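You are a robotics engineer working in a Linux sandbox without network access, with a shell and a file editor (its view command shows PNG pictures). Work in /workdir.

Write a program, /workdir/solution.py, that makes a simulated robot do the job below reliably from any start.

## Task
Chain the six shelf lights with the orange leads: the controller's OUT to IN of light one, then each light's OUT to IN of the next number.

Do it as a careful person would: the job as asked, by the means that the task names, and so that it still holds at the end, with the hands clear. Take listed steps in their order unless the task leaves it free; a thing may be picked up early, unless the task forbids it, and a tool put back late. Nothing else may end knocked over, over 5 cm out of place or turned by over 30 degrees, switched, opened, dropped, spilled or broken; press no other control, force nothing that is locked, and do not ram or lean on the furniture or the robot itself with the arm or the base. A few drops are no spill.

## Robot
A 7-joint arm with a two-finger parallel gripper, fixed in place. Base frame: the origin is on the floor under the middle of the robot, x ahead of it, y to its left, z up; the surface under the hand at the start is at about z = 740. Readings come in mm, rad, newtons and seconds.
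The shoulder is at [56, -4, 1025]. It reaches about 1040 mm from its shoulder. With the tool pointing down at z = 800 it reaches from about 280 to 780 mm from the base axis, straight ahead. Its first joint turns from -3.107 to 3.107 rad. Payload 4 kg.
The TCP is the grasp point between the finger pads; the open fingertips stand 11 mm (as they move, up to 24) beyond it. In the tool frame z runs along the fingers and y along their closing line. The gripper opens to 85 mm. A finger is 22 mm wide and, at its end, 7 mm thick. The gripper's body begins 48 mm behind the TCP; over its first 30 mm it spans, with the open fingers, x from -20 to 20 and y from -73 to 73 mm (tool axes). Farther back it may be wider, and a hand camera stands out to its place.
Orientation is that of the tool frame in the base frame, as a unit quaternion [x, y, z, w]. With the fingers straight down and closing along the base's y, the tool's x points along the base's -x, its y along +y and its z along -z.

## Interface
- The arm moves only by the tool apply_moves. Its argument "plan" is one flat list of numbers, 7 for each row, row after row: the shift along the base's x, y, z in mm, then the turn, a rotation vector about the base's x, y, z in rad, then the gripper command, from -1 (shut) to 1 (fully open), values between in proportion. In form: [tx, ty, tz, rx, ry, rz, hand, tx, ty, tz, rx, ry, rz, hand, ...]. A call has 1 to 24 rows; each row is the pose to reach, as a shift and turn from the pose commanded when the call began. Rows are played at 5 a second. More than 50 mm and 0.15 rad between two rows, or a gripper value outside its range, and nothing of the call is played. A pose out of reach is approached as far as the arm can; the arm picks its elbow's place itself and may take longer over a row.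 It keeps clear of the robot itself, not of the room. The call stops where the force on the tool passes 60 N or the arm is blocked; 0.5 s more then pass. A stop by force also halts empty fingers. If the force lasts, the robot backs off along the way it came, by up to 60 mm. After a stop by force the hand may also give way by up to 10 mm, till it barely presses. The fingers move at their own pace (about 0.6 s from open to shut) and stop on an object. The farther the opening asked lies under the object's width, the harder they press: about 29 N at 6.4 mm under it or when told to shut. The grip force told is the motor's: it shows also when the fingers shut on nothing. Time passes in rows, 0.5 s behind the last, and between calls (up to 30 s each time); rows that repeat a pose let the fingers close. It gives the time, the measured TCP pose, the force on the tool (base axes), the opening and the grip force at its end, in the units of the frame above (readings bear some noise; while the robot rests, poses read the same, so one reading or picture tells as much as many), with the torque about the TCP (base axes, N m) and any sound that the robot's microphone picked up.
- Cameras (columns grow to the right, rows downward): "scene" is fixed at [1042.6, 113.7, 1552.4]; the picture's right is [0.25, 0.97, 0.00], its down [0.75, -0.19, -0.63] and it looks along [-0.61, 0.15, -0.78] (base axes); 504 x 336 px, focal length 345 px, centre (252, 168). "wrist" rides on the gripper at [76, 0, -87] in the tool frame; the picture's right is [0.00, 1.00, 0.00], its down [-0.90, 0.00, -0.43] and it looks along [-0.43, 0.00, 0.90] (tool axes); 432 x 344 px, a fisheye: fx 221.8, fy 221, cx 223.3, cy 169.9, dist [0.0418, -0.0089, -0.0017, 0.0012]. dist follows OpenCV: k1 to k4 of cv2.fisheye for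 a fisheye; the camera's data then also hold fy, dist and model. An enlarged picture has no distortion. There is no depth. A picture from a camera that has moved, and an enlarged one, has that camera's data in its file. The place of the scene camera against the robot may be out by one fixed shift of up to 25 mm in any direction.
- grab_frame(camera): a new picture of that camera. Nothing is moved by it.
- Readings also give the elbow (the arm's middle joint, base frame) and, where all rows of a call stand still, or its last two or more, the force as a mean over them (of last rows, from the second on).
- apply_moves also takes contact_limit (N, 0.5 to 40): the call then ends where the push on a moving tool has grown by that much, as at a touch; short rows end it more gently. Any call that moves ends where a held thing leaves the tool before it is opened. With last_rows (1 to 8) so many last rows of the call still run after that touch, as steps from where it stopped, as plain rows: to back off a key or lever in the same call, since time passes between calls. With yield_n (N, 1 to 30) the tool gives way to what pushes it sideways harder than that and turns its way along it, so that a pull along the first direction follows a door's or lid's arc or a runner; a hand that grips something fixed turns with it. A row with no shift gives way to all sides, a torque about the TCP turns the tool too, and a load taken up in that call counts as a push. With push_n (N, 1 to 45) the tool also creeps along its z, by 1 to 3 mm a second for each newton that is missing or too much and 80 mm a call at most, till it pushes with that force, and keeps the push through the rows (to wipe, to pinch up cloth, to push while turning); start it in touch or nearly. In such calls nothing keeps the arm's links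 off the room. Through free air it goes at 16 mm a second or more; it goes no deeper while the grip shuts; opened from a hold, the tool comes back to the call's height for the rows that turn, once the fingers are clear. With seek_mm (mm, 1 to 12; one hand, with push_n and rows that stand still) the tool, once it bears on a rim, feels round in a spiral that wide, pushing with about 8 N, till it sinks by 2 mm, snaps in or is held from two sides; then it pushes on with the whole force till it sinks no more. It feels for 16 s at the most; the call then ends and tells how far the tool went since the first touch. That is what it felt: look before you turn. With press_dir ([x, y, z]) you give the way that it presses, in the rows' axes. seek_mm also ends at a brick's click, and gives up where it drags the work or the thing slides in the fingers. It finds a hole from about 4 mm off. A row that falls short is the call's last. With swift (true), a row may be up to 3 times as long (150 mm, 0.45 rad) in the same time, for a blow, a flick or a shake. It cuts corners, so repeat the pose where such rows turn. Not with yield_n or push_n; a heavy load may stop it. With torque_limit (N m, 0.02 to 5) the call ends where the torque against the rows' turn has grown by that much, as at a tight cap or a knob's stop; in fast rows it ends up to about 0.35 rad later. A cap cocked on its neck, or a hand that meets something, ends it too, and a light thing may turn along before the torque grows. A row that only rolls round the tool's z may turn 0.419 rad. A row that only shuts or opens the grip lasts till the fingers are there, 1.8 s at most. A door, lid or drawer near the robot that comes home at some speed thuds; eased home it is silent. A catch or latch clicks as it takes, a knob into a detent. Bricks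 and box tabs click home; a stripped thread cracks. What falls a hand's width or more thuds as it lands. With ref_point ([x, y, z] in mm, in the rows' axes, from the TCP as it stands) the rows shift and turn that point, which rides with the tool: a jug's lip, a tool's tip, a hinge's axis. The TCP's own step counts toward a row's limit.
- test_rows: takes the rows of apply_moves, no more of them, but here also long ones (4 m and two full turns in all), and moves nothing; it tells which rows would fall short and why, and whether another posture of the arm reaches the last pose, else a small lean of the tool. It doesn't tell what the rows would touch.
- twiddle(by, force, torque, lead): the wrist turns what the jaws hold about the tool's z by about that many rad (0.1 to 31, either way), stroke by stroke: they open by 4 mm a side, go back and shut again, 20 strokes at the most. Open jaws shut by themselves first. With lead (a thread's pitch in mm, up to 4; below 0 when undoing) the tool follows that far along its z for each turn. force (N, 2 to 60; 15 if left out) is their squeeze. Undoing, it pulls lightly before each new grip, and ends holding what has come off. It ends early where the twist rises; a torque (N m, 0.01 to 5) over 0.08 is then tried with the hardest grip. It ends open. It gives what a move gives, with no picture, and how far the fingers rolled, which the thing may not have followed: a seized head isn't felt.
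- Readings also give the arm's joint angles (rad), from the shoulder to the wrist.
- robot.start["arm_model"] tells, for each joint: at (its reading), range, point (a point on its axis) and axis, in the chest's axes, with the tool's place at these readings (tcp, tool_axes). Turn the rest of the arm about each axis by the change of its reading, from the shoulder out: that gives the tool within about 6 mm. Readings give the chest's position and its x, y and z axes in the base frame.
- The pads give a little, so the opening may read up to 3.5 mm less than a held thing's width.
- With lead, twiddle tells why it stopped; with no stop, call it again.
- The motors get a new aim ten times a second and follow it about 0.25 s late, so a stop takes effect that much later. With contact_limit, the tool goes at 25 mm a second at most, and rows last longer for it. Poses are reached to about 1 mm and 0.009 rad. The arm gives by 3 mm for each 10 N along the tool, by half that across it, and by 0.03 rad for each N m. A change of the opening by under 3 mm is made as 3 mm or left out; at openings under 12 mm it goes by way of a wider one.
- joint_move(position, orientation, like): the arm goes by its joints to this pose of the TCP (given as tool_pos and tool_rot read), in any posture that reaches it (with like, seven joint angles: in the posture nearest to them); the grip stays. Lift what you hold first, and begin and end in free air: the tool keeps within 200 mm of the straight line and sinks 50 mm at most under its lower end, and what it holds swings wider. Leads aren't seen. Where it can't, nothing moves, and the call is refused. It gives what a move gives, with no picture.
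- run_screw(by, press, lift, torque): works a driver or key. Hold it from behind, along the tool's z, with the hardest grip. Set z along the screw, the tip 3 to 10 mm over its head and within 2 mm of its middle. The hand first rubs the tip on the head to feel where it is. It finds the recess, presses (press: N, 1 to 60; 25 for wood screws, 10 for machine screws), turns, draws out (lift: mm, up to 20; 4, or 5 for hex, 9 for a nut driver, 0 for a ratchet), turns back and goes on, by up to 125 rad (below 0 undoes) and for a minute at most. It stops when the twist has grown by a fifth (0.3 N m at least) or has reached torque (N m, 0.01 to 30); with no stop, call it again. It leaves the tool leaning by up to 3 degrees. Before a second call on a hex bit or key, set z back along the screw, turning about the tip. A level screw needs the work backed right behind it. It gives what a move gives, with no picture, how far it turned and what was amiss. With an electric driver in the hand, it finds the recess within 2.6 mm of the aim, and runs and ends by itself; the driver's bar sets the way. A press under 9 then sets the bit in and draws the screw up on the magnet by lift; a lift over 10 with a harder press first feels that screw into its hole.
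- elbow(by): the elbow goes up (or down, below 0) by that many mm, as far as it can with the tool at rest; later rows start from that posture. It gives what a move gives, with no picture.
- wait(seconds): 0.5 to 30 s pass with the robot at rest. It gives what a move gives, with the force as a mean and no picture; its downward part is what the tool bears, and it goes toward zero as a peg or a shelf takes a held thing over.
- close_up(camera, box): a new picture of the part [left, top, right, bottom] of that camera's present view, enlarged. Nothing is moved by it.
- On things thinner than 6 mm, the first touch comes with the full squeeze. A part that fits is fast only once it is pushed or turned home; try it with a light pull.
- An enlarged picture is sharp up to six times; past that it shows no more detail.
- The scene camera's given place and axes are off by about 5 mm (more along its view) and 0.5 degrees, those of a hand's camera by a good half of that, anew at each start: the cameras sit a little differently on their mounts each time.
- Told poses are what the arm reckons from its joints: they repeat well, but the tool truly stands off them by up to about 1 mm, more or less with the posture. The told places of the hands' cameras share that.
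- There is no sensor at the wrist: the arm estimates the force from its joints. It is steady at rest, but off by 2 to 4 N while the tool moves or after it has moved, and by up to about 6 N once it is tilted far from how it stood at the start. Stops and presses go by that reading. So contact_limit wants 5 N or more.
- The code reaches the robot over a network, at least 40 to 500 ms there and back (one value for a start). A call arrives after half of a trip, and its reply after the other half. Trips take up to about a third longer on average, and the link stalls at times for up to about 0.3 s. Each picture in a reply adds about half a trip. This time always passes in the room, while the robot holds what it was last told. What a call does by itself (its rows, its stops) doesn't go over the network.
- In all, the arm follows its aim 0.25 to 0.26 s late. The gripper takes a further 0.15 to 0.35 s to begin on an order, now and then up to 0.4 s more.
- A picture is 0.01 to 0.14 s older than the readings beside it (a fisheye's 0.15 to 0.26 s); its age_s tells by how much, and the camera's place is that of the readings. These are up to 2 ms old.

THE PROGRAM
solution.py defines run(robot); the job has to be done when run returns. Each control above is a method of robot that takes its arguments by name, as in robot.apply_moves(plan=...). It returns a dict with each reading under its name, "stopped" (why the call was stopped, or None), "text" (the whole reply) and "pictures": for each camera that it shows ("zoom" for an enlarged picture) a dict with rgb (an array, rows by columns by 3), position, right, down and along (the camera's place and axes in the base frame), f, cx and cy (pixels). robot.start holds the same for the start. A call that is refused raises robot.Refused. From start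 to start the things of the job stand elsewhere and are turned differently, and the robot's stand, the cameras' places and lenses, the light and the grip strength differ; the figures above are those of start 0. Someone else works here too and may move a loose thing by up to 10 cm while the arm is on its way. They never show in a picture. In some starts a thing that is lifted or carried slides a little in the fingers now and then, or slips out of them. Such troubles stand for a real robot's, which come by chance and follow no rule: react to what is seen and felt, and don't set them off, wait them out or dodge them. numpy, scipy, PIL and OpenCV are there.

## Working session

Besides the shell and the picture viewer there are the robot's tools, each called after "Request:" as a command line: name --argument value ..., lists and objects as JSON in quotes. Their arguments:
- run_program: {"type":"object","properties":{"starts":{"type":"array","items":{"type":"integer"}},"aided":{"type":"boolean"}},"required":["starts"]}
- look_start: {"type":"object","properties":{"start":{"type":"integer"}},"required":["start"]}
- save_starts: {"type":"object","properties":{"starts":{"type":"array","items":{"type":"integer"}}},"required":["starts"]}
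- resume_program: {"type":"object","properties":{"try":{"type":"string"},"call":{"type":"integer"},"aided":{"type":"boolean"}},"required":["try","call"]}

Start 0 reads:
time: 0.0
tool_pos: [459.0, 18.8, 1039.1]
tool_rot: [-0.001, 1.0, 0.0, 0.0]
ft_force: [0.0, 0.0, 0.0]
moment: [0.0, 0.0, 0.0]
finger_gap: 85.3
finger_force: 0.1
joint angles: [-0.717, 0.435, -1.119, 1.588, 0.396, 1.37, 2.7]
elbow: [183.0, -120.0, 1409.0]
chest position: [0.1, 0.0, 1024.9]
chest axes: [[1.0, 0.0004, 0.0], [-0.0004, 1.0, 0.0], [0.0, 0.0, 1.0]]
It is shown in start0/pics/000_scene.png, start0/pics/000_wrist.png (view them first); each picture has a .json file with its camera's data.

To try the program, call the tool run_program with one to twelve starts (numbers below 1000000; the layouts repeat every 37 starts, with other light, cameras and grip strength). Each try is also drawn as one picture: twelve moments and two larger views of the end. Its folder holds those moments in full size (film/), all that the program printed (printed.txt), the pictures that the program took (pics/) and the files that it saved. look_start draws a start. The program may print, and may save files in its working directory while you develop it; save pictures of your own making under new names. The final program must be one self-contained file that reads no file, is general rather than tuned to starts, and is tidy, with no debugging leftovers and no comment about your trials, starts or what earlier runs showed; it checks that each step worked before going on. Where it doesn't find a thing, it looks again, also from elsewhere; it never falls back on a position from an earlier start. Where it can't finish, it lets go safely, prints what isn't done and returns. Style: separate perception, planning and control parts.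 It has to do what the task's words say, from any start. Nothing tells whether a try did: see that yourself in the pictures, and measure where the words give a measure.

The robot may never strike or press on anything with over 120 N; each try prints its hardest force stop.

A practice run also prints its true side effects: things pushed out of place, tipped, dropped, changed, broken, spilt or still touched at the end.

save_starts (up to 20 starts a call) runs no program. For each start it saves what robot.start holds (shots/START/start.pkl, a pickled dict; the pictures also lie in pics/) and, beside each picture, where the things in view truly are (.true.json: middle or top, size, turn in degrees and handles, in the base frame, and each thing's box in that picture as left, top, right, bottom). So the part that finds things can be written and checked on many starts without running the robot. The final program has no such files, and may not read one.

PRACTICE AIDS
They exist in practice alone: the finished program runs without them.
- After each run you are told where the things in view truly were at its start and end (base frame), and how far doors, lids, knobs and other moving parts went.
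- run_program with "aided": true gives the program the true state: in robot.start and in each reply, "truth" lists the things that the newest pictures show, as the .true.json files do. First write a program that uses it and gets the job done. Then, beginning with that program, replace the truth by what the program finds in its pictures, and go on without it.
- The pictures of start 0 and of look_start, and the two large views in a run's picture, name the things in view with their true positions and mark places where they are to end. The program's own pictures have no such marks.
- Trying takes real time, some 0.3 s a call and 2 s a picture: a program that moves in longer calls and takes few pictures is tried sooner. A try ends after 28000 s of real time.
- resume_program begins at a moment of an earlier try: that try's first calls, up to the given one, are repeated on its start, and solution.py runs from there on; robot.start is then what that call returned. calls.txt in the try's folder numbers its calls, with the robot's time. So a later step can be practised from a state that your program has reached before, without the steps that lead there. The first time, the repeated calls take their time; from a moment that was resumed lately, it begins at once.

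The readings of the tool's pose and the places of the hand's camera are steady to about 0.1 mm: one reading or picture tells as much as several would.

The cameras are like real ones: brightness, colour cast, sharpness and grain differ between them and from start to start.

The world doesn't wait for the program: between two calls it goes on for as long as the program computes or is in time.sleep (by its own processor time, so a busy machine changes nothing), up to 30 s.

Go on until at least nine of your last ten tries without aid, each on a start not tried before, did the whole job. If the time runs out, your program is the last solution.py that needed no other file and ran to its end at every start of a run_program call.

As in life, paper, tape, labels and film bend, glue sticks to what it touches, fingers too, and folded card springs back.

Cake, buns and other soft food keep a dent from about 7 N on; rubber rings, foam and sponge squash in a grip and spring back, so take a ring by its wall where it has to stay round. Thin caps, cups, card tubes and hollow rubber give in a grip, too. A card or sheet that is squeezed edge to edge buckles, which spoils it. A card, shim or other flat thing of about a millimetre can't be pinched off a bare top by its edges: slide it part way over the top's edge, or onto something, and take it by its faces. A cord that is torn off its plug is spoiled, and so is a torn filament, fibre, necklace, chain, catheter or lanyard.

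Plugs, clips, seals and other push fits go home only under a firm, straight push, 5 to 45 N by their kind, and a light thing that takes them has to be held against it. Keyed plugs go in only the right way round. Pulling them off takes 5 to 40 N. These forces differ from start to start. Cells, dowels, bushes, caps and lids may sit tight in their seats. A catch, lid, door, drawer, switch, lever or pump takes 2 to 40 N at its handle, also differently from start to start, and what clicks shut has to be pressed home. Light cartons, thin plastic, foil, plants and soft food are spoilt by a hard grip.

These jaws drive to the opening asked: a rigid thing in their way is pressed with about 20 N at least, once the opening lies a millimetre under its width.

```bash
cd /workdir; ls -laR . | head -50; cat start0/pics/*.json; nproc; free -g; python3 -c "import cv2, scipy, numpy; print(cv2.__version__, scipy.__version__, numpy.__version__)"; pip list 2>/dev/null
```

```text
.:
total 16
drwxr-xr-x  4 agent agent 4096 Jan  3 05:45 .
drwxr-xr-x 22 root  root  4096 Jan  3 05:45 ..
drwxr-xr-x  2 agent agent 4096 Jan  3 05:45 pics
drwxr-xr-x  3 agent agent 4096 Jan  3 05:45 start0

./pics:
total 8
drwxr-xr-x 2 agent agent 4096 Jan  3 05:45 .
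drwxr-xr-x 4 agent agent 4096 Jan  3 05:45 ..

./start0:
total 12
drwxr-xr-x 3 agent agent 4096 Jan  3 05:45 .
drwxr-xr-x 4 agent agent 4096 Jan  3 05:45 ..
drwxr-xr-x 2 agent agent 4096 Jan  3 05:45 pics

./start0/pics:
total 524
drwxr-xr-x 2 agent agent   4096 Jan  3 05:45 .
drwxr-xr-x 3 agent agent   4096 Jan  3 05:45 ..
-rw-r--r-- 1 agent agent    195 Jan  1  1970 000_scene.json
-rw-r--r-- 1 agent agent 297326 Jan  1  1970 000_scene.png
-rw-r--r-- 1 agent agent    269 Jan  1  1970 000_wrist.json
-rw-r--r-- 1 agent agent 219883 Jan  1  1970 000_wrist.png
{"position": [1042.6, 113.7, 1552.4], "right": [0.2451, 0.9695, 0.0], "down": [0.7545, -0.1907, -0.628], "along": [-0.6088, 0.1539, -0.7782], "f": 345.0, "cx": 252.0, "cy": 168.0, "age_s": 0.092}{"position": [382.9, 18.0, 1125.4], "right": [-0.0027, 1.0, 0.0006], "down": [0.9027, 0.0022, 0.4301], "along": [0.4301, 0.0017, -0.9027], "f": 221.8, "cx": 223.3, "cy": 169.9, "fy": 221.0, "dist": [0.0418, -0.0089, -0.0017, 0.0012], "model": "fisheye", "age_s": 0.183}2
               total        used        free      shared  buff/cache   available
Mem:               3           0           3           0           0           3
Swap:              0           0           0
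4.12.0 1.16.1 2.3.5
```

View /workdir/start0/pics/000_scene.png

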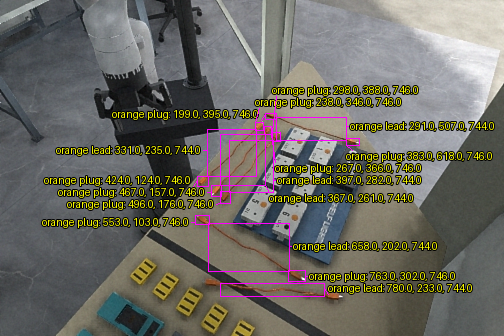

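View /workdir/start0/pics/000_wrist.png

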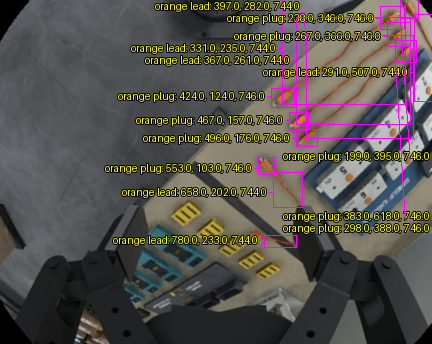

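Request:
save_starts --starts '[0,1,2,3,4,5,6,7,8,9,10,11]'

```text
shots/0: start.pkl, pics/000_scene.true.json, pics/000_wrist.true.json
shots/1: start.pkl, pics/000_scene.true.json, pics/000_wrist.true.json
shots/2: start.pkl, pics/000_scene.true.json, pics/000_wrist.true.json
shots/3: start.pkl, pics/000_scene.true.json, pics/000_wrist.true.json
shots/4: start.pkl, pics/000_scene.true.json, pics/000_wrist.true.json
shots/5: start.pkl, pics/000_scene.true.json, pics/000_wrist.true.json
shots/6: start.pkl, pics/000_scene.true.json, pics/000_wrist.true.json
shots/7: start.pkl, pics/000_scene.true.json, pics/000_wrist.true.json
shots/8: start.pkl, pics/000_scene.true.json, pics/000_wrist.true.json
shots/9: start.pkl, pics/000_scene.true.json, pics/000_wrist.true.json
shots/10: start.pkl, pics/000_scene.true.json, pics/000_wrist.true.json
shots/11: start.pkl, pics/000_scene.true.json, pics/000_wrist.true.json
```

```bash
cd /workdir; ls shots/0 shots/0/pics; cat shots/0/pics/000_scene.true.json; echo; python3 -c "
import pickle
d=pickle.load(open('shots/0/start.pkl','rb'))
for k,v in d.items():
    if k!='pictures': print(k,':',v)
print({k:{a:(b if a!='rgb' else b.shape) for a,b in v.items()} for k,v in d['pictures'].items()})
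"
```

```text
shots/0:
pics
start.pkl

shots/0/pics:
000_scene.json
000_scene.png
000_scene.true.json
000_wrist.json
000_wrist.png
000_wrist.true.json
{"time_s": 0.0, "things": [{"name": "orange lead", "centre": [291.0, 507.0, 744.0], "corners": [[371.0, 603.0, 746.0], [371.0, 603.0, 746.0], [212.0, 410.0, 746.0], [212.0, 410.0, 746.0]], "top_z": 746.0, "box": [276, 117, 346, 140]}, {"name": "orange plug", "centre": [199.0, 395.0, 746.0], "size": [12.0, 12.0, 44.0], "yaw": -39.0, "tilt": 90, "foot_top_z": [740.0, 752.0], "box": [265, 113, 276, 119]}, {"name": "orange plug", "centre": [383.0, 618.0, 746.0], "size": [12.0, 12.0, 44.0], "yaw": -39.0, "tilt": 90, "foot_top_z": [740.0, 752.0], "box": [346, 138, 359, 145]}, {"name": "orange lead", "centre": [331.0, 235.0, 744.0], "corners": [[250.0, 331.0, 746.0], [250.0, 331.0, 746.0], [411.0, 139.0, 746.0], [411.0, 139.0, 746.0]], "top_z": 746.0, "box": [207, 129, 256, 176]}, {"name": "orange plug", "centre": [424.0, 124.0, 746.0], "size": [12.0, 12.0, 44.0], "yaw": 40.0, "tilt": 90, "foot_top_z": [740.0, 752.0], "box": [197, 176, 208, 186]}, {"name": "orange plug", "centre": [238.0, 346.0, 746.0], "size": [12.0, 12.0, 44.0], "yaw": 40.0, "tilt": 90, "foot_top_z": [740.0, 752.0], "box": [255, 122, 263, 130]}, {"name": "orange lead", "centre": [367.0, 261.0, 744.0], "corners": [[453.0, 171.0, 746.0], [281.0, 352.0, 746.0], [281.0, 352.0, 746.0], [453.0, 171.0, 746.0]], "top_z": 746.0, "box": [220, 134, 265, 185]}, {"name": "orange plug", "centre": [467.0, 157.0, 746.0], "size": [12.0, 12.0, 44.0], "yaw": 44.0, "tilt": 90, "foot_top_z": [740.0, 752.0], "box": [211, 185, 221, 196]}, {"name": "orange plug", "centre": [267.0, 366.0, 746.0], "size": [12.0, 12.0, 44.0], "yaw": 44.0, "tilt": 90, "foot_top_z": [740.0, 752.0], "box":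 [264, 126, 271, 134]}, {"name": "orange lead", "centre": [397.0, 282.0, 744.0], "corners": [[483.0, 191.0, 746.0], [312.0, 373.0, 746.0], [312.0, 373.0, 746.0], [483.0, 191.0, 746.0]], "top_z": 746.0, "box": [229, 140, 273, 192]}, {"name": "orange plug", "centre": [496.0, 176.0, 746.0], "size": [12.0, 12.0, 44.0], "yaw": 43.0, "tilt": 90, "foot_top_z": [740.0, 752.0], "box": [220, 191, 230, 203]}, {"name": "orange plug", "centre": [298.0, 388.0, 746.0], "size": [12.0, 12.0, 44.0], "yaw": 43.0, "tilt": 90, "foot_top_z": [740.0, 752.0], "box": [272, 132, 280, 141]}, {"name": "orange lead", "centre": [658.0, 202.0, 744.0], "corners": [[749.0, 288.0, 746.0], [749.0, 288.0, 746.0], [567.0, 117.0, 746.0], [567.0, 117.0, 746.0]], "top_z": 746.0, "box": [208, 223, 289, 271]}, {"name": "orange plug", "centre": [553.0, 103.0, 746.0], "size": [12.0, 12.0, 44.0], "yaw": -47.0, "tilt": 90, "foot_top_z": [740.0, 752.0], "box": [195, 215, 209, 224]}, {"name": "orange plug", "centre": [763.0, 302.0, 746.0], "size": [12.0, 12.0, 44.0], "yaw": -47.0, "tilt": 90, "foot_top_z": [740.0, 752.0], "box": [288, 270, 305, 281]}, {"name": "orange lead", "centre": [780.0, 233.0, 744.0], "corners": [[824.0, 350.0, 746.0], [824.0, 350.0, 746.0], [737.0, 116.0, 746.0], [737.0, 116.0, 746.0]], "top_z": 746.0, "box": [220, 283, 324, 296]}]}
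stopped : None
text : time: 0.0
tool_pos: [459.0, 18.8, 1039.1]
tool_rot: [-0.001, 1.0, 0.0, 0.0]
ft_force: [0.0, 0.0, 0.0]
moment: [0.0, 0.0, 0.0]
finger_gap: 85.3
finger_force: 0.1
joint angles: [-0.717, 0.435, -1.119, 1.588, 0.396, 1.37, 2.7]
elbow: [183.0, -120.0, 1409.0]
chest position: [0.1, 0.0, 1024.9]
chest axes: [[1.0, 0.0004, 0.0], [-0.0004, 1.0, 0.0], [0.0, 0.0, 1.0]]
time : 0.0
tool_pos : [459.0, 18.8, 1039.1]
tool_rot : [-0.001, 1.0, 0.0, 0.0]
ft_force : [0.0, 0.0, 0.0]
moment : [0.0, 0.0, 0.0]
finger_gap : 85.3
finger_force : 0.1
joint angles : [-0.717, 0.435, -1.119, 1.588, 0.396, 1.37, 2.7]
elbow : [183.0, -120.0, 1409.0]
chest position : [0.1, 0.0, 1024.9]
chest axes : [[1.0, 0.0004, 0.0], [-0.0004, 1.0, 0.0], [0.0, 0.0, 1.0]]
arm_model : {'at': [-0.71785, 0.43389, -1.11788, 1.58825, 0.39549, 1.37026, 2.69968], 'range': [[-3.05433, 3.05433], [-2.19911, 2.19911], [-3.05433, 3.05433], [0.03491, 2.53073], [-3.05433, 3.05433], [-2.04204, 2.04204], [-3.05433, 3.05433]], 'point': [[60.0, 0.0, -128.4], [56.5, -4.0, 0.0], [118.9, -67.0, 190.9], [183.4, -119.7, 384.2], [365.8, -26.4, 344.9], [459.4, 18.3, 323.8], [459.2, 18.5, 156.3]], 'axis': [[0.0, 0.0, 1.0], [0.6578, 0.7532, 0.0], [-0.3167, 0.2765, -0.9073], [-0.3267, 0.8662, 0.378], [-0.8848, -0.4209, 0.1998], [-0.4295, 0.9031, 0.0006], [0.0008, -0.0002, 1.0]], 'slides': [False, False, False, False, False, False, False], 'tcp': [459.1, 18.5, 14.3], 'tool_axes': [[-1.0, -0.0019, 0.0008], [-0.0019, 1.0, 0.0002], [-0.0008, 0.0002, -1.0]]}
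{'scene': {'position': array([1042.6,  113.7, 1552.4]), 'right': array([0.2451, 0.9695, 0.    ]), 'down': array([ 0.7545, -0.1907, -0.628 ]), 'along': array([-0.6088,  0.1539, -0.7782]), 'f': 345.0, 'cx': 252.0, 'cy': 168.0, 'age_s': 0.092, 'rgb': (336, 504, 3)}, 'wrist': {'position': array([ 382.9,   18. , 1125.4]), 'right': array([-2.7e-03,  1.0e+00,  6.0e-04]), 'down': array([0.9027, 0.0022, 0.4301]), 'along': array([ 0.4301,  0.0017, -0.9027]), 'f': 221.8, 'cx': 223.3, 'cy': 169.9, 'fy': 221.0, 'dist': array([ 0.0418, -0.0089, -0.0017,  0.0012]), 'model': 'fisheye', 'age_s': 0.183, 'rgb': (344, 432, 3)}}
```

```bash
cd /workdir; mkdir -p v; python3 -c "
import pickle,cv2,numpy as np
ims=[pickle.load(open(f'shots/{i}/start.pkl','rb'))['pictures']['scene']['rgb'] for i in range(12)]
im=np.vstack([np.hstack(ims[i*3:i*3+3]) for i in range(4)])
cv2.imwrite('v/m.png',im[...,::-1])
cv2.imwrite('v/a.png',cv2.resize(ims[0],None,fx=3,fy=3,interpolation=cv2.INTER_CUBIC)[...,::-1])
"
```

```text
(no output)
```

View /workdir/v/m.png

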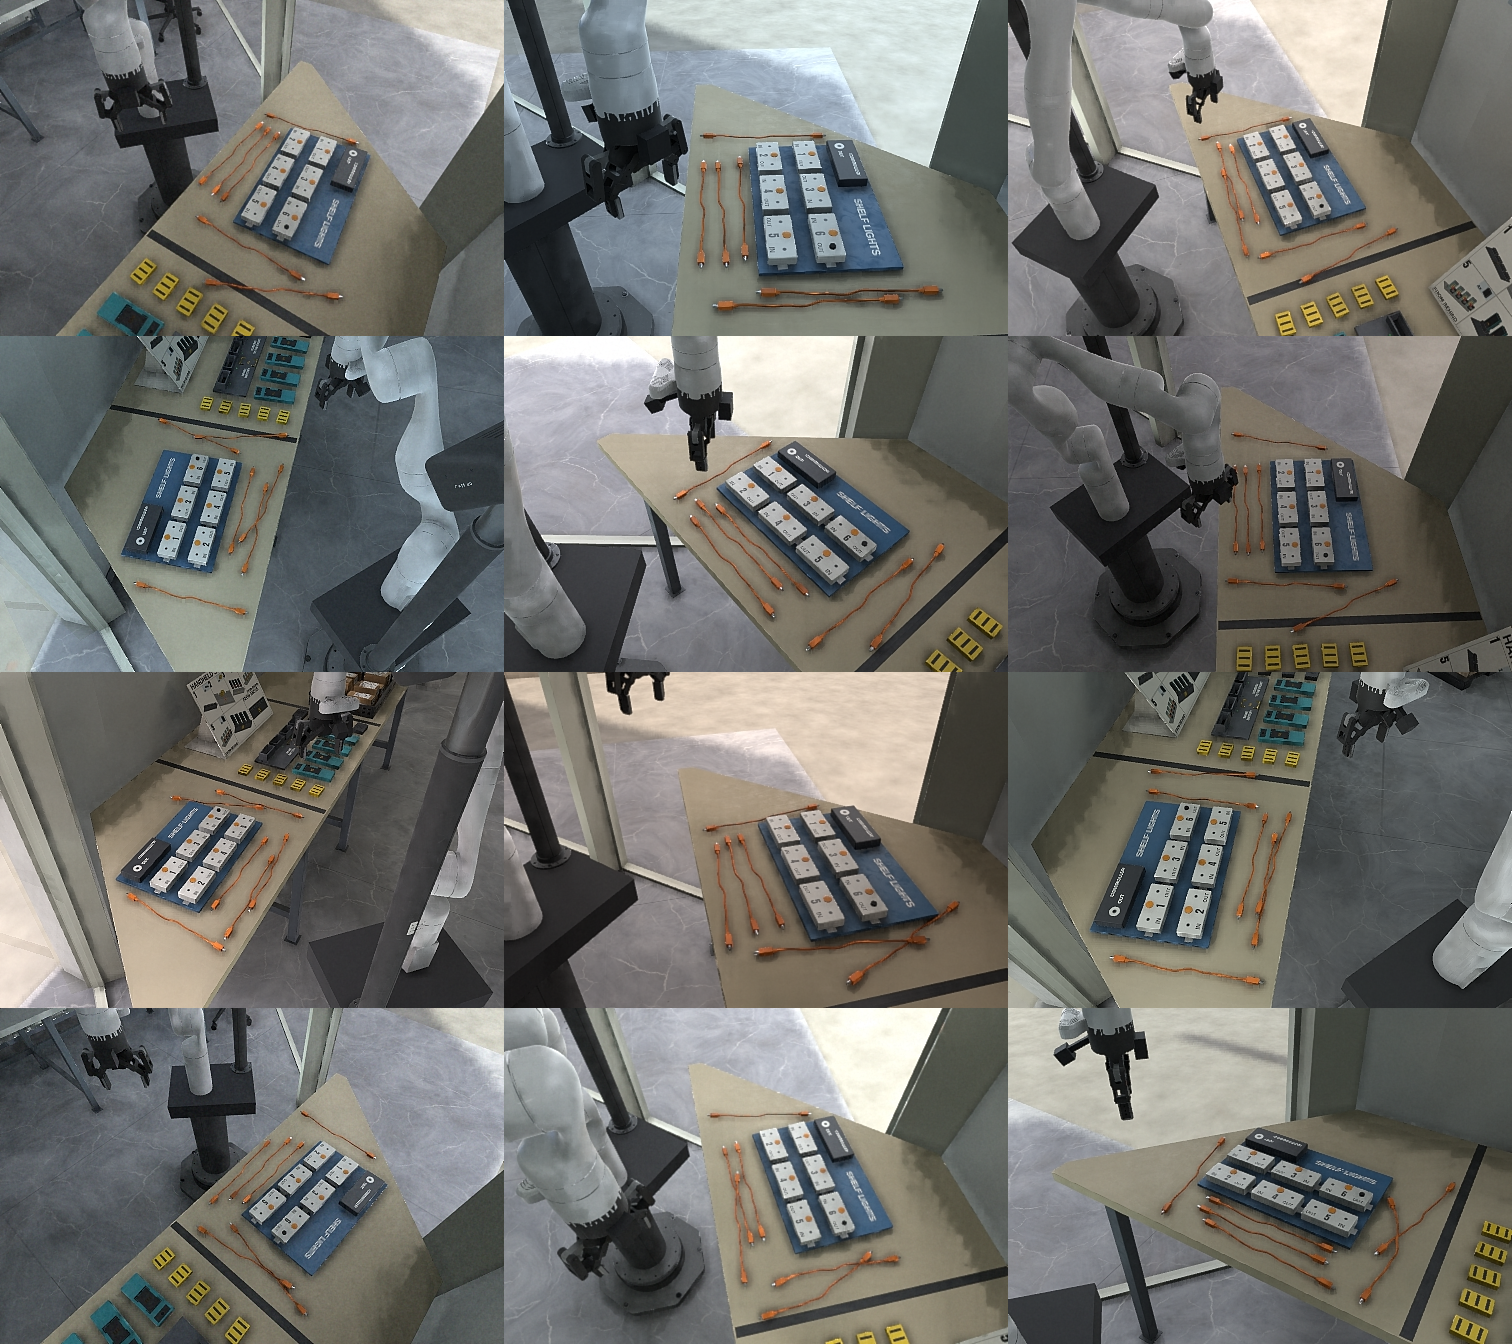

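View /workdir/v/a.png

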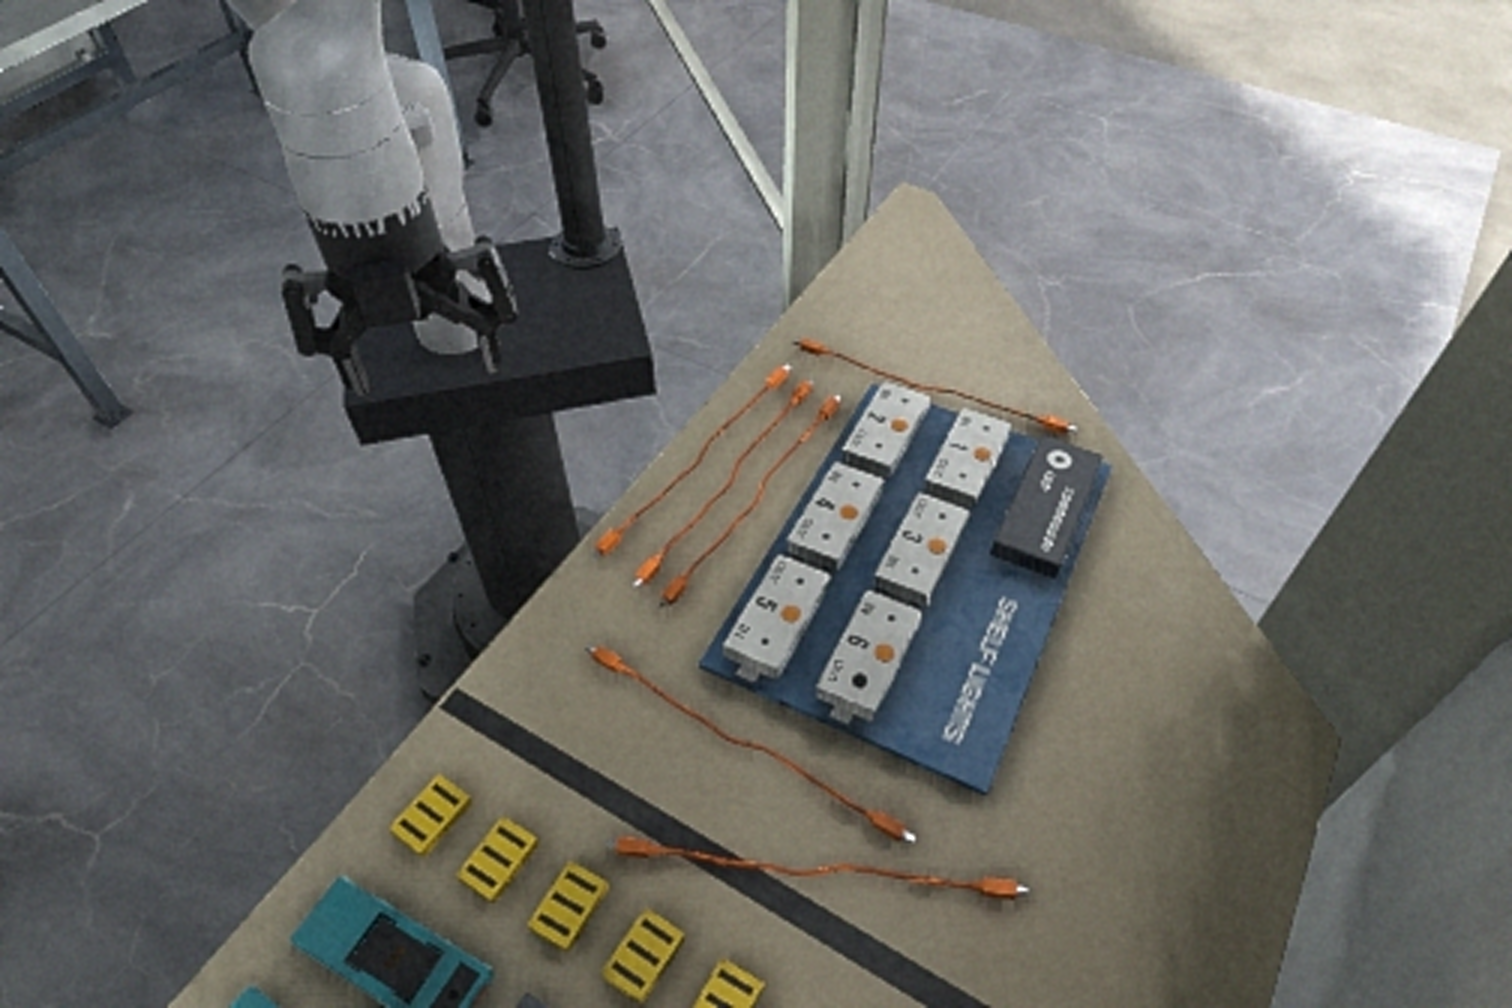

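```bash
cd /workdir; python3 -c "
import pickle,json
for i in range(12):
    d=pickle.load(open(f'shots/{i}/start.pkl','rb'))
    print(i,d['tool_pos'],d['tool_rot'],d['chest position'],d['joint angles'],d['pictures']['scene']['position'],d['pictures']['scene']['f'],d['pictures']['wrist']['f'],d['pictures']['wrist']['position'])
    t=json.load(open(f'shots/{i}/pics/000_scene.true.json'))
    print('   ',set(x['name'] for x in t['things']),[(*[int(c) for c in x['centre']],) for x in t['things'] if 'plug' in x['name']])
"
cat > solution.py <<'E'
import numpy as np, pickle
def run(robot):
    out=[]
    for box in ([230,120,375,265],[270,120,340,190],[240,175,310,245],[320,140,375,195],[280,260,320,290]):
        r=robot.close_up(camera='scene',box=box); out.append(r)
        print(r['text'], {k:(v if k!='rgb' else v.shape) for k,v in r['pictures']['zoom'].items()})
    print([m for m in dir(robot) if not m.startswith('_')])
    r=robot.apply_moves(plan=[v for i in range(1,9) for v in (0,i*40,-i*12,0,0,0,1)])
    print(r['text'],r.keys(),r['pictures'].keys())
    out.append(r)
    r=robot.close_up(camera='wrist',box=[120,20,320,180]); out.append(r)
    print(r['text'], {k:(v if k!='rgb' else v.shape) for k,v in r['pictures']['zoom'].items()})
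    r=robot.apply_moves(plan=[v for i in range(1,9) for v in (i*5,-i*24,-i*17,0,0,0,1)])
    print(r['text'])
    out.append(r)
    r=robot.close_up(camera='wrist',box=[160,90,290,200]); out.append(r)
    print(r['text'], {k:(v if k!='rgb' else v.shape) for k,v in r['pictures']['zoom'].items()})
    r=robot.grab_frame(camera='wrist'); out.append(r)
    print(r['text'])
    pickle.dump(out,open('out.pkl','wb'))
E
```

```text
0 [459.0, 18.8, 1039.1] [-0.001, 1.0, 0.0, 0.0] [0.1, 0.0, 1024.9] [-0.717, 0.435, -1.119, 1.588, 0.396, 1.37, 2.7] [1042.6  113.7 1552.4] 345.0 221.8 [ 382.9   18.  1125.4]
    {'orange plug', 'orange lead'} [(199, 395, 746), (383, 618, 746), (424, 124, 746), (238, 346, 746), (467, 157, 746), (267, 366, 746), (496, 176, 746), (298, 388, 746), (553, 103, 746), (763, 302, 746)]
1 [542.9, 19.4, 998.5] [0.0, 1.0, 0.0, 0.0] [-0.1, -0.1, 1025.0] [-0.485, 0.616, -0.918, 1.405, 0.489, 1.358, 2.698] [ 958.  -245.5 1407.3] 451.1 221.8 [ 467.    18.9 1084.8]
    {'orange plug', 'orange lead'} [(219, 427, 746), (434, 620, 746), (514, 127, 746), (307, 328, 746), (549, 159, 746), (333, 351, 746), (565, 195, 746), (360, 399, 746), (658, 153, 746), (872, 349, 746)]
2 [291.3, 356.0, 987.2] [0.0, 1.0, 0.001, 0.0] [0.1, -0.1, 1024.9] [0.96, 0.332, -0.042, 1.653, 0.014, 1.157, 2.136] [ 838.6 -424.1 1845.2] 461.6 221.8 [ 215.2  355.3 1073.5]
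    {'orange plug', 'orange lead'} [(203, 450, 746), (414, 648, 746), (521, 121, 746), (333, 341, 746), (457, 221, 746), (265, 437, 746), (503, 229, 746), (309, 444, 746), (575, 130, 746), (782, 332, 746)]
3 [532.2, -92.7, 1030.7] [-0.002, 1.0, 0.0, 0.001] [0.1, -0.1, 1024.8] [0.274, 0.489, 0.768, 1.382, -0.337, 1.403, -2.649] [-143.8  594.5 1945.5] 461.6 221.8 [ 456.   -93.3 1117. ]
    {'orange plug', 'orange lead'} [(238, 397, 746), (449, 596, 746), (585, 39, 746), (428, 280, 746), (547, 122, 746), (340, 324, 746), (623, 125, 746), (414, 325, 746), (725, 130, 746), (975, 277, 746)]
4 [322.6, 274.4, 1014.0] [0.0, 1.0, 0.0, 0.0] [-0.1, -0.0, 1024.7] [0.78, 0.208, -0.026, 1.731, 0.005, 1.203, 2.334] [ 477.3 -345.2 1578.3] 446.5 221.8 [ 246.6  273.6 1100.1]
    {'orange plug', 'orange lead'} [(219, 387, 746), (418, 597, 746), (463, 94, 746), (268, 308, 746), (475, 156, 746), (272, 362, 746), (530, 147, 746), (325, 351, 746), (557, 31, 746), (761, 236, 746)]
5 [454.2, 71.6, 1046.0] [0.0, 1.0, 0.0, 0.0] [-0.1, 0.0, 1024.7] [-0.586, 0.433, -1.126, 1.569, 0.394, 1.391, 2.566] [ 946.1 -278.6 1877.9] 461.6 221.8 [ 378.1   71.1 1132.2]
    {'orange plug', 'orange lead'} [(120, 471, 746), (369, 619, 746), (429, 151, 746), (225, 355, 746), (458, 174, 746), (251, 376, 746), (481, 207, 746), (276, 412, 746), (495, 72, 746), (718, 258, 746)]
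6 [450.1, 95.9, 1096.5] [0.0, 1.0, 0.0, 0.001] [-0.2, -0.1, 1024.8] [-0.489, 0.375, -1.07, 1.431, 0.328, 1.524, 2.578] [-424.5  565.3 1688. ] 461.6 221.8 [ 373.9   95.4 1182.6]
    {'orange plug', 'orange lead'} [(214, 432, 746), (439, 614, 746), (463, 207, 746), (246, 399, 746), (540, 131, 746), (315, 313, 746), (546, 199, 746), (345, 407, 746), (706, 162, 746), (840, 418, 746)]
7 [133.3, 351.5, 1092.5] [-0.001, 1.0, 0.0, 0.0] [0.1, -0.0, 1024.8] [1.354, 0.112, -0.009, 1.588, 0.002, 1.44, 1.78] [ 793.6 -268.6 1389.2] 443.5 221.8 [  57.1  350.7 1178.9]
    {'orange plug', 'orange lead'} [(195, 458, 746), (370, 688, 746), (444, 177, 746), (257, 398, 746), (466, 233, 746), (261, 438, 746), (501, 271, 746), (284, 462, 746), (515, 191, 746), (746, 365, 748)]
8 [459.1, -27.8, 1045.2] [0.0, 1.0, 0.0, 0.001] [0.1, 0.0, 1024.7] [2.143, -0.778, 1.417, 1.625, 0.77, 1.639, 2.419] [  -2.2  548.5 1595.1] 414.6 221.8 [ 383.1  -28.2 1131.4]
    {'orange plug', 'orange lead'} [(264, 379, 746), (460, 592, 746), (586, 56, 746), (399, 276, 746), (548, 130, 746), (337, 327, 746), (619, 111, 746), (416, 317, 746), (678, 117, 746), (880, 324, 746)]
9 [442.1, -127.5, 1091.1] [-0.001, 1.0, 0.0, 0.001] [-0.1, 0.1, 1024.9] [0.002, 0.218, 0.422, 1.48, -0.091, 1.461, -2.719] [1081.   125.6 1604.6] 310.6 221.8 [ 365.6 -128.1 1177.4]
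    {'orange plug', 'orange lead'} [(242, 395, 746), (457, 590, 746), (592, 47, 746), (376, 239, 746), (578, 113, 746), (370, 314, 746), (597, 152, 746), (392, 357, 746), (692, 109, 746), (930, 273, 746)]
10 [422.5, -181.9, 1088.8] [-0.001, 1.0, -0.001, 0.001] [-0.1, 0.1, 1024.8] [-0.038, 0.234, 0.564, 1.482, -0.126, 1.459, -2.538] [ 727.4 -252.2 1612.6] 369.7 221.8 [ 346.1 -182.2 1174.9]
    {'orange plug', 'orange lead'} [(164, 352, 746), (403, 515, 746), (538, -34, 746), (361, 195, 746), (495, 60, 746), (278, 252, 746), (511, 88, 746), (299, 286, 746), (630, -77, 746), (763, 176, 746)]
11 [281.2, 364.0, 1048.2] [0.0, 1.0, 0.0, 0.0] [0.1, -0.0, 1024.8] [1.002, 0.288, -0.026, 1.508, 0.007, 1.344, 2.114] [ 360.7 -420.2 1470.5] 461.6 221.8 [ 205.1  363.4 1134.4]
    {'orange plug', 'orange lead'} [(317, 393, 746), (488, 627, 746), (599, 102, 746), (408, 320, 746), (607, 162, 746), (403, 367, 746), (633, 188, 746), (428, 392, 746), (741, 157, 746), (992, 301, 746)]
```

Request:
run_program --starts '[0]' --aided true

```text
start 0: the program ran to its end; ended at 6 s after 10 calls; force stops 0; side effects: none; picture: runs/002_start0/film.png
truly, at the start (base frame, mm): orange lead middle [291.0, 507.0, 744.0]; orange plug middle [199.0, 395.0, 746.0], turned -39.0 degrees; orange plug middle [383.0, 618.0, 746.0], turned -39.0 degrees; orange lead middle [331.0, 235.0, 744.0]; orange plug middle [424.0, 124.0, 746.0], turned 40.0 degrees; orange plug middle [238.0, 346.0, 746.0], turned 40.0 degrees; orange lead middle [367.0, 261.0, 744.0]; orange plug middle [467.0, 157.0, 746.0], turned 44.0 degrees; orange plug middle [267.0, 366.0, 746.0], turned 44.0 degrees; orange lead middle [397.0, 282.0, 744.0]; orange plug middle [496.0, 176.0, 746.0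], turned 43.0 degrees; orange plug middle [298.0, 388.0, 746.0], turned 43.0 degrees; orange lead middle [658.0, 202.0, 744.0]; orange plug middle [553.0, 103.0, 746.0], turned -47.0 degrees; orange plug middle [763.0, 302.0, 746.0], turned -47.0 degrees; orange lead middle [780.0, 233.0, 744.0]
truly, at the end (base frame, mm): orange lead middle [291.0, 507.0, 744.0]; orange plug middle [199.0, 395.0, 746.0], turned -39.0 degrees; orange plug middle [383.0, 618.0, 746.0], turned -39.0 degrees; orange lead middle [331.0, 235.0, 744.0]; orange plug middle [424.0, 124.0, 746.0], turned 40.0 degrees; orange plug middle [238.0, 346.0, 746.0], turned 40.0 degrees; orange lead middle [367.0, 261.0, 744.0]; orange plug middle [467.0, 157.0, 746.0], turned 44.0 degrees; orange plug middle [267.0, 366.0, 746.0], turned 44.0 degrees; orange lead middle [397.0, 282.0, 744.0]; orange plug middle [496.0, 176.0, 746.0], turned 43.0 degrees; orange plug middle [298.0, 388.0, 746.0], turned 43.0 degrees; orange lead middle [658.0, 202.0, 744.0]; orange plug middle [553.0, 103.0, 746.0], turned -47.0 degrees; orange plug middle [763.0, 302.0, 746.0], turned -47.0 degrees; orange lead middle [780.0, 233.0, 744.0]
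': array([ 0.7545, -0.1907, -0.628 ]), 'along': array([-0.6088,  0.1539, -0.7782]), 'f': 1656.1, 'cx': 141.6, 'cy': -33.6, 'age_s': 0.109, 'rgb': (336, 504, 3)}
6.11 times; it has an f, cx and cy of its own {'position': array([1042.6,  113.7, 1552.4]), 'right': array([0.2451, 0.9695, 0.    ]), 'down': array([ 0.7545, -0.1907, -0.628 ]), 'along': array([-0.6088,  0.1539, -0.7782]), 'f': 2107.8, 'cx': -331.4, 'cy': 171.1, 'age_s': 0.06, 'rgb': (336, 504, 3)}
11.20 times; it has an f, cx and cy of its own {'position': array([1042.6,  113.7, 1552.4]), 'right': array([0.2451, 0.9695, 0.    ]), 'down': array([ 0.7545, -0.1907, -0.628 ]), 'along': array([-0.6088,  0.1539, -0.7782]), 'f': 3864.3, 'cx': -285.6, 'cy': -1030.4, 'age_s': 0.077, 'rgb': (336, 504, 3)}
['Refused', 'start']
time: 2.9
tool_pos: [459.0, 339.0, 942.3]
tool_rot: [-0.001, 1.0, -0.003, -0.002]
ft_force: [2.8, 0.1, -0.1]
moment: [-0.02, 0.27, 0.02]
finger_gap: 85.3
finger_force: 0.1
joint angles: [0.246, 0.757, -0.878, 1.354, 0.579, 1.3, 2.002]
elbow: [338.9, 62.1, 1334.1]
joints allow a turn about the tool's z of: [6.283, -1.396]
chest position: [0.1, 0.0, 1024.9]
chest axes: [[1.0, 0.0001, 0.0], [-0.0001, 1.0, 0.0], [0.0, 0.0, 1.0]] dict_keys(['stopped', 'text', 'time', 'tool_pos', 'tool_rot', 'ft_force', 'moment', 'finger_gap', 'finger_force', 'joint angles', 'elbow', "joints allow a turn about the tool's z of", 'chest position', 'chest axes', 'truth', 'pictures']) dict_keys([])
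1.72 times; it has an f, cx and cy of its own {'position': array([ 383. ,  338.7, 1028.8]), 'right': array([-0.0024,  1.    , -0.0023]), 'down': array([0.9032, 0.0032, 0.4292]), 'along': array([ 0.4292, -0.0011, -0.9032]), 'f': 381.8, 'cx': 224.1, 'cy': 369.9, 'age_s': 0.176, 'rgb': (432, 432, 3)}
time: 5.4
tool_pos: [498.8, 146.2, 807.2]
tool_rot: [-0.001, 1.0, 0.001, -0.001]
ft_force: [1.7, -1.5, -0.6]
moment: [0.15, 0.31, -0.1]
finger_gap: 85.3
finger_force: 0.1
joint angles: [-0.169, 0.833, -0.794, 1.752, 0.745, 0.888, 2.183]
elbow: [362.1, -58.8, 1312.1]
joints allow a turn about the tool's z of: [6.283, -1.222]
chest position: [0.1, 0.0, 1024.9]
chest axes: [[1.0, -0.0001, 0.0], [0.0001, 1.0, 0.0], [0.0, 0.0, 1.0]]
3.11 times; it has an f, cx and cy of its own {'position': array([422.8, 145.9, 893.6]), 'right': array([-0.0023,  1.    ,  0.001 ]), 'down': array([0.9031, 0.0016, 0.4295]), 'along': array([ 0.4295,  0.002 , -0.9031]), 'f': 689.8, 'cx': 209.9, 'cy': 300.6, 'age_s': 0.179, 'rgb': (432, 432, 3)}
taken
```

```bash
cd /workdir; ls -R runs/002_start0; cat runs/002_start0/calls.txt; python3 -c "
import pickle,cv2,numpy as np
o=pickle.load(open('runs/002_start0/out.pkl','rb'))
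ims=[r['pictures']['zoom']['rgb'] for r in o[:5]]
ims.append(ims[0]*0)
cv2.imwrite('v/m.png',np.vstack([np.hstack(ims[:3]),np.hstack(ims[3:])])[...,::-1])
ims=[o[6]['pictures']['zoom']['rgb'],o[8]['pictures']['zoom']['rgb']]
cv2.imwrite('v/a.png',cv2.resize(np.hstack(ims),None,fx=2,fy=2,interpolation=cv2.INTER_CUBIC)[...,::-1])
cv2.imwrite('v/b.png',cv2.resize(o[9]['pictures']['wrist']['rgb'],None,fx=2,fy=2,interpolation=cv2.INTER_CUBIC)[...,::-1])
print(o[8].keys()); print(o[8]['truth']); print(o[7]['truth'])
"
```

```text
runs/002_start0:
calls.txt
film
film.png
out.pkl
pics
printed.txt
solution.py

runs/002_start0/film:
00_0s.png
01_0s.png
02_0s.png
03_5s.png
04_5s.png
05_5s.png
06_5s.png
07_5s.png
08_5s.png
09_6s.png
10_6s.png
11_6s.png

runs/002_start0/pics:
000_scene.json
000_scene.png
000_wrist.json
000_wrist.png
001_zoom.json
001_zoom.png
002_zoom.json
002_zoom.png
003_zoom.json
003_zoom.png
004_zoom.json
004_zoom.png
005_zoom.json
005_zoom.png
007_zoom.json
007_zoom.png
010_zoom.json
010_zoom.png
011_wrist.json
011_wrist.png
1 0.1 s close_up
2 0.2 s close_up
3 0.3 s close_up
4 0.5 s close_up
5 0.7 s close_up
6 2.9 s apply_moves
7 3.0 s close_up
8 5.4 s apply_moves
9 5.5 s close_up
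10 5.6 s grab_frame
dict_keys(['stopped', 'text', '3.11 times; it has an f, cx and cy of its own', 'truth', 'pictures'])
[{'name': 'orange lead', 'centre': [291.0, 507.0, 744.0], 'corners': [[371.0, 603.0, 746.0], [371.0, 603.0, 746.0], [212.0, 410.0, 746.0], [212.0, 410.0, 746.0]], 'top_z': 746.0}, {'name': 'orange plug', 'centre': [199.0, 395.0, 746.0], 'size': [12.0, 12.0, 44.0], 'yaw': -39.0, 'tilt': 90, 'foot_top_z': [740.0, 752.0]}, {'name': 'orange plug', 'centre': [383.0, 618.0, 746.0], 'size': [12.0, 12.0, 44.0], 'yaw': -39.0, 'tilt': 90, 'foot_top_z': [740.0, 752.0]}, {'name': 'orange lead', 'centre': [331.0, 235.0, 744.0], 'corners': [[250.0, 331.0, 746.0], [250.0, 331.0, 746.0], [411.0, 139.0, 746.0], [411.0, 139.0, 746.0]], 'top_z': 746.0}, {'name': 'orange plug', 'centre': [424.0, 124.0, 746.0], 'size': [12.0, 12.0, 44.0], 'yaw': 40.0, 'tilt': 90, 'foot_top_z': [740.0, 752.0]}, {'name': 'orange plug', 'centre': [238.0, 346.0, 746.0], 'size': [12.0, 12.0, 44.0], 'yaw': 40.0, 'tilt': 90, 'foot_top_z': [740.0, 752.0]}, {'name': 'orange lead', 'centre': [367.0, 261.0, 744.0], 'corners': [[453.0, 171.0, 746.0], [281.0, 352.0, 746.0], [281.0, 352.0, 746.0], [453.0, 171.0, 746.0]], 'top_z': 746.0}, {'name': 'orange plug', 'centre': [467.0, 157.0, 746.0], 'size': [12.0, 12.0, 44.0], 'yaw': 44.0, 'tilt': 90, 'foot_top_z': [740.0, 752.0]}, {'name': 'orange plug', 'centre': [267.0, 366.0, 746.0], 'size': [12.0, 12.0, 44.0], 'yaw': 44.0, 'tilt': 90, 'foot_top_z': [740.0, 752.0]}, {'name': 'orange lead', 'centre': [397.0, 282.0, 744.0], 'corners': [[483.0, 191.0, 746.0], [312.0, 373.0, 746.0], [312.0, 373.0, 746.0], [483.0, 191.0, 746.0]], 'top_z': 746.0}, {'name': 'orange plug', 'centre': [496.0, 176.0, 746.0], 'size': [12.0, 12.0, 44.0], 'yaw': 43.0, 'tilt': 90, 'foot_top_z':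 [740.0, 752.0]}, {'name': 'orange plug', 'centre': [298.0, 388.0, 746.0], 'size': [12.0, 12.0, 44.0], 'yaw': 43.0, 'tilt': 90, 'foot_top_z': [740.0, 752.0]}, {'name': 'orange lead', 'centre': [658.0, 202.0, 744.0], 'corners': [[749.0, 288.0, 746.0], [749.0, 288.0, 746.0], [567.0, 117.0, 746.0], [567.0, 117.0, 746.0]], 'top_z': 746.0}, {'name': 'orange plug', 'centre': [553.0, 103.0, 746.0], 'size': [12.0, 12.0, 44.0], 'yaw': -47.0, 'tilt': 90, 'foot_top_z': [740.0, 752.0]}, {'name': 'orange plug', 'centre': [763.0, 302.0, 746.0], 'size': [12.0, 12.0, 44.0], 'yaw': -47.0, 'tilt': 90, 'foot_top_z': [740.0, 752.0]}, {'name': 'orange lead', 'centre': [780.0, 233.0, 744.0], 'corners': [[824.0, 350.0, 746.0], [824.0, 350.0, 746.0], [737.0, 116.0, 746.0], [737.0, 116.0, 746.0]], 'top_z': 746.0}]
[{'name': 'orange lead', 'centre': [291.0, 507.0, 744.0], 'corners': [[371.0, 603.0, 746.0], [371.0, 603.0, 746.0], [212.0, 410.0, 746.0], [212.0, 410.0, 746.0]], 'top_z': 746.0}, {'name': 'orange plug', 'centre': [199.0, 395.0, 746.0], 'size': [12.0, 12.0, 44.0], 'yaw': -39.0, 'tilt': 90, 'foot_top_z': [740.0, 752.0]}, {'name': 'orange plug', 'centre': [383.0, 618.0, 746.0], 'size': [12.0, 12.0, 44.0], 'yaw': -39.0, 'tilt': 90, 'foot_top_z': [740.0, 752.0]}, {'name': 'orange lead', 'centre': [331.0, 235.0, 744.0], 'corners': [[250.0, 331.0, 746.0], [250.0, 331.0, 746.0], [411.0, 139.0, 746.0], [411.0, 139.0, 746.0]], 'top_z': 746.0}, {'name': 'orange plug', 'centre': [424.0, 124.0, 746.0], 'size': [12.0, 12.0, 44.0], 'yaw': 40.0, 'tilt': 90, 'foot_top_z': [740.0, 752.0]}, {'name': 'orange plug', 'centre': [238.0, 346.0, 746.0], 'size': [12.0, 12.0, 44.0], 'yaw': 40.0, 'tilt': 90, 'foot_top_z': [740.0, 752.0]}, {'name': 'orange lead', 'centre': [367.0, 261.0, 744.0], 'corners': [[453.0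, 171.0, 746.0], [281.0, 352.0, 746.0], [281.0, 352.0, 746.0], [453.0, 171.0, 746.0]], 'top_z': 746.0}, {'name': 'orange plug', 'centre': [467.0, 157.0, 746.0], 'size': [12.0, 12.0, 44.0], 'yaw': 44.0, 'tilt': 90, 'foot_top_z': [740.0, 752.0]}, {'name': 'orange plug', 'centre': [267.0, 366.0, 746.0], 'size': [12.0, 12.0, 44.0], 'yaw': 44.0, 'tilt': 90, 'foot_top_z': [740.0, 752.0]}, {'name': 'orange lead', 'centre': [397.0, 282.0, 744.0], 'corners': [[483.0, 191.0, 746.0], [312.0, 373.0, 746.0], [312.0, 373.0, 746.0], [483.0, 191.0, 746.0]], 'top_z': 746.0}, {'name': 'orange plug', 'centre': [496.0, 176.0, 746.0], 'size': [12.0, 12.0, 44.0], 'yaw': 43.0, 'tilt': 90, 'foot_top_z': [740.0, 752.0]}, {'name': 'orange plug', 'centre': [298.0, 388.0, 746.0], 'size': [12.0, 12.0, 44.0], 'yaw': 43.0, 'tilt': 90, 'foot_top_z': [740.0, 752.0]}, {'name': 'orange lead', 'centre': [658.0, 202.0, 744.0], 'corners': [[749.0, 288.0, 746.0], [749.0, 288.0, 746.0], [567.0, 117.0, 746.0], [567.0, 117.0, 746.0]], 'top_z': 746.0}, {'name': 'orange plug', 'centre': [553.0, 103.0, 746.0], 'size': [12.0, 12.0, 44.0], 'yaw': -47.0, 'tilt': 90, 'foot_top_z': [740.0, 752.0]}, {'name': 'orange plug', 'centre': [763.0, 302.0, 746.0], 'size': [12.0, 12.0, 44.0], 'yaw': -47.0, 'tilt': 90, 'foot_top_z': [740.0, 752.0]}, {'name': 'orange lead', 'centre': [780.0, 233.0, 744.0], 'corners': [[824.0, 350.0, 746.0], [824.0, 350.0, 746.0], [737.0, 116.0, 746.0], [737.0, 116.0, 746.0]], 'top_z': 746.0}]
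```

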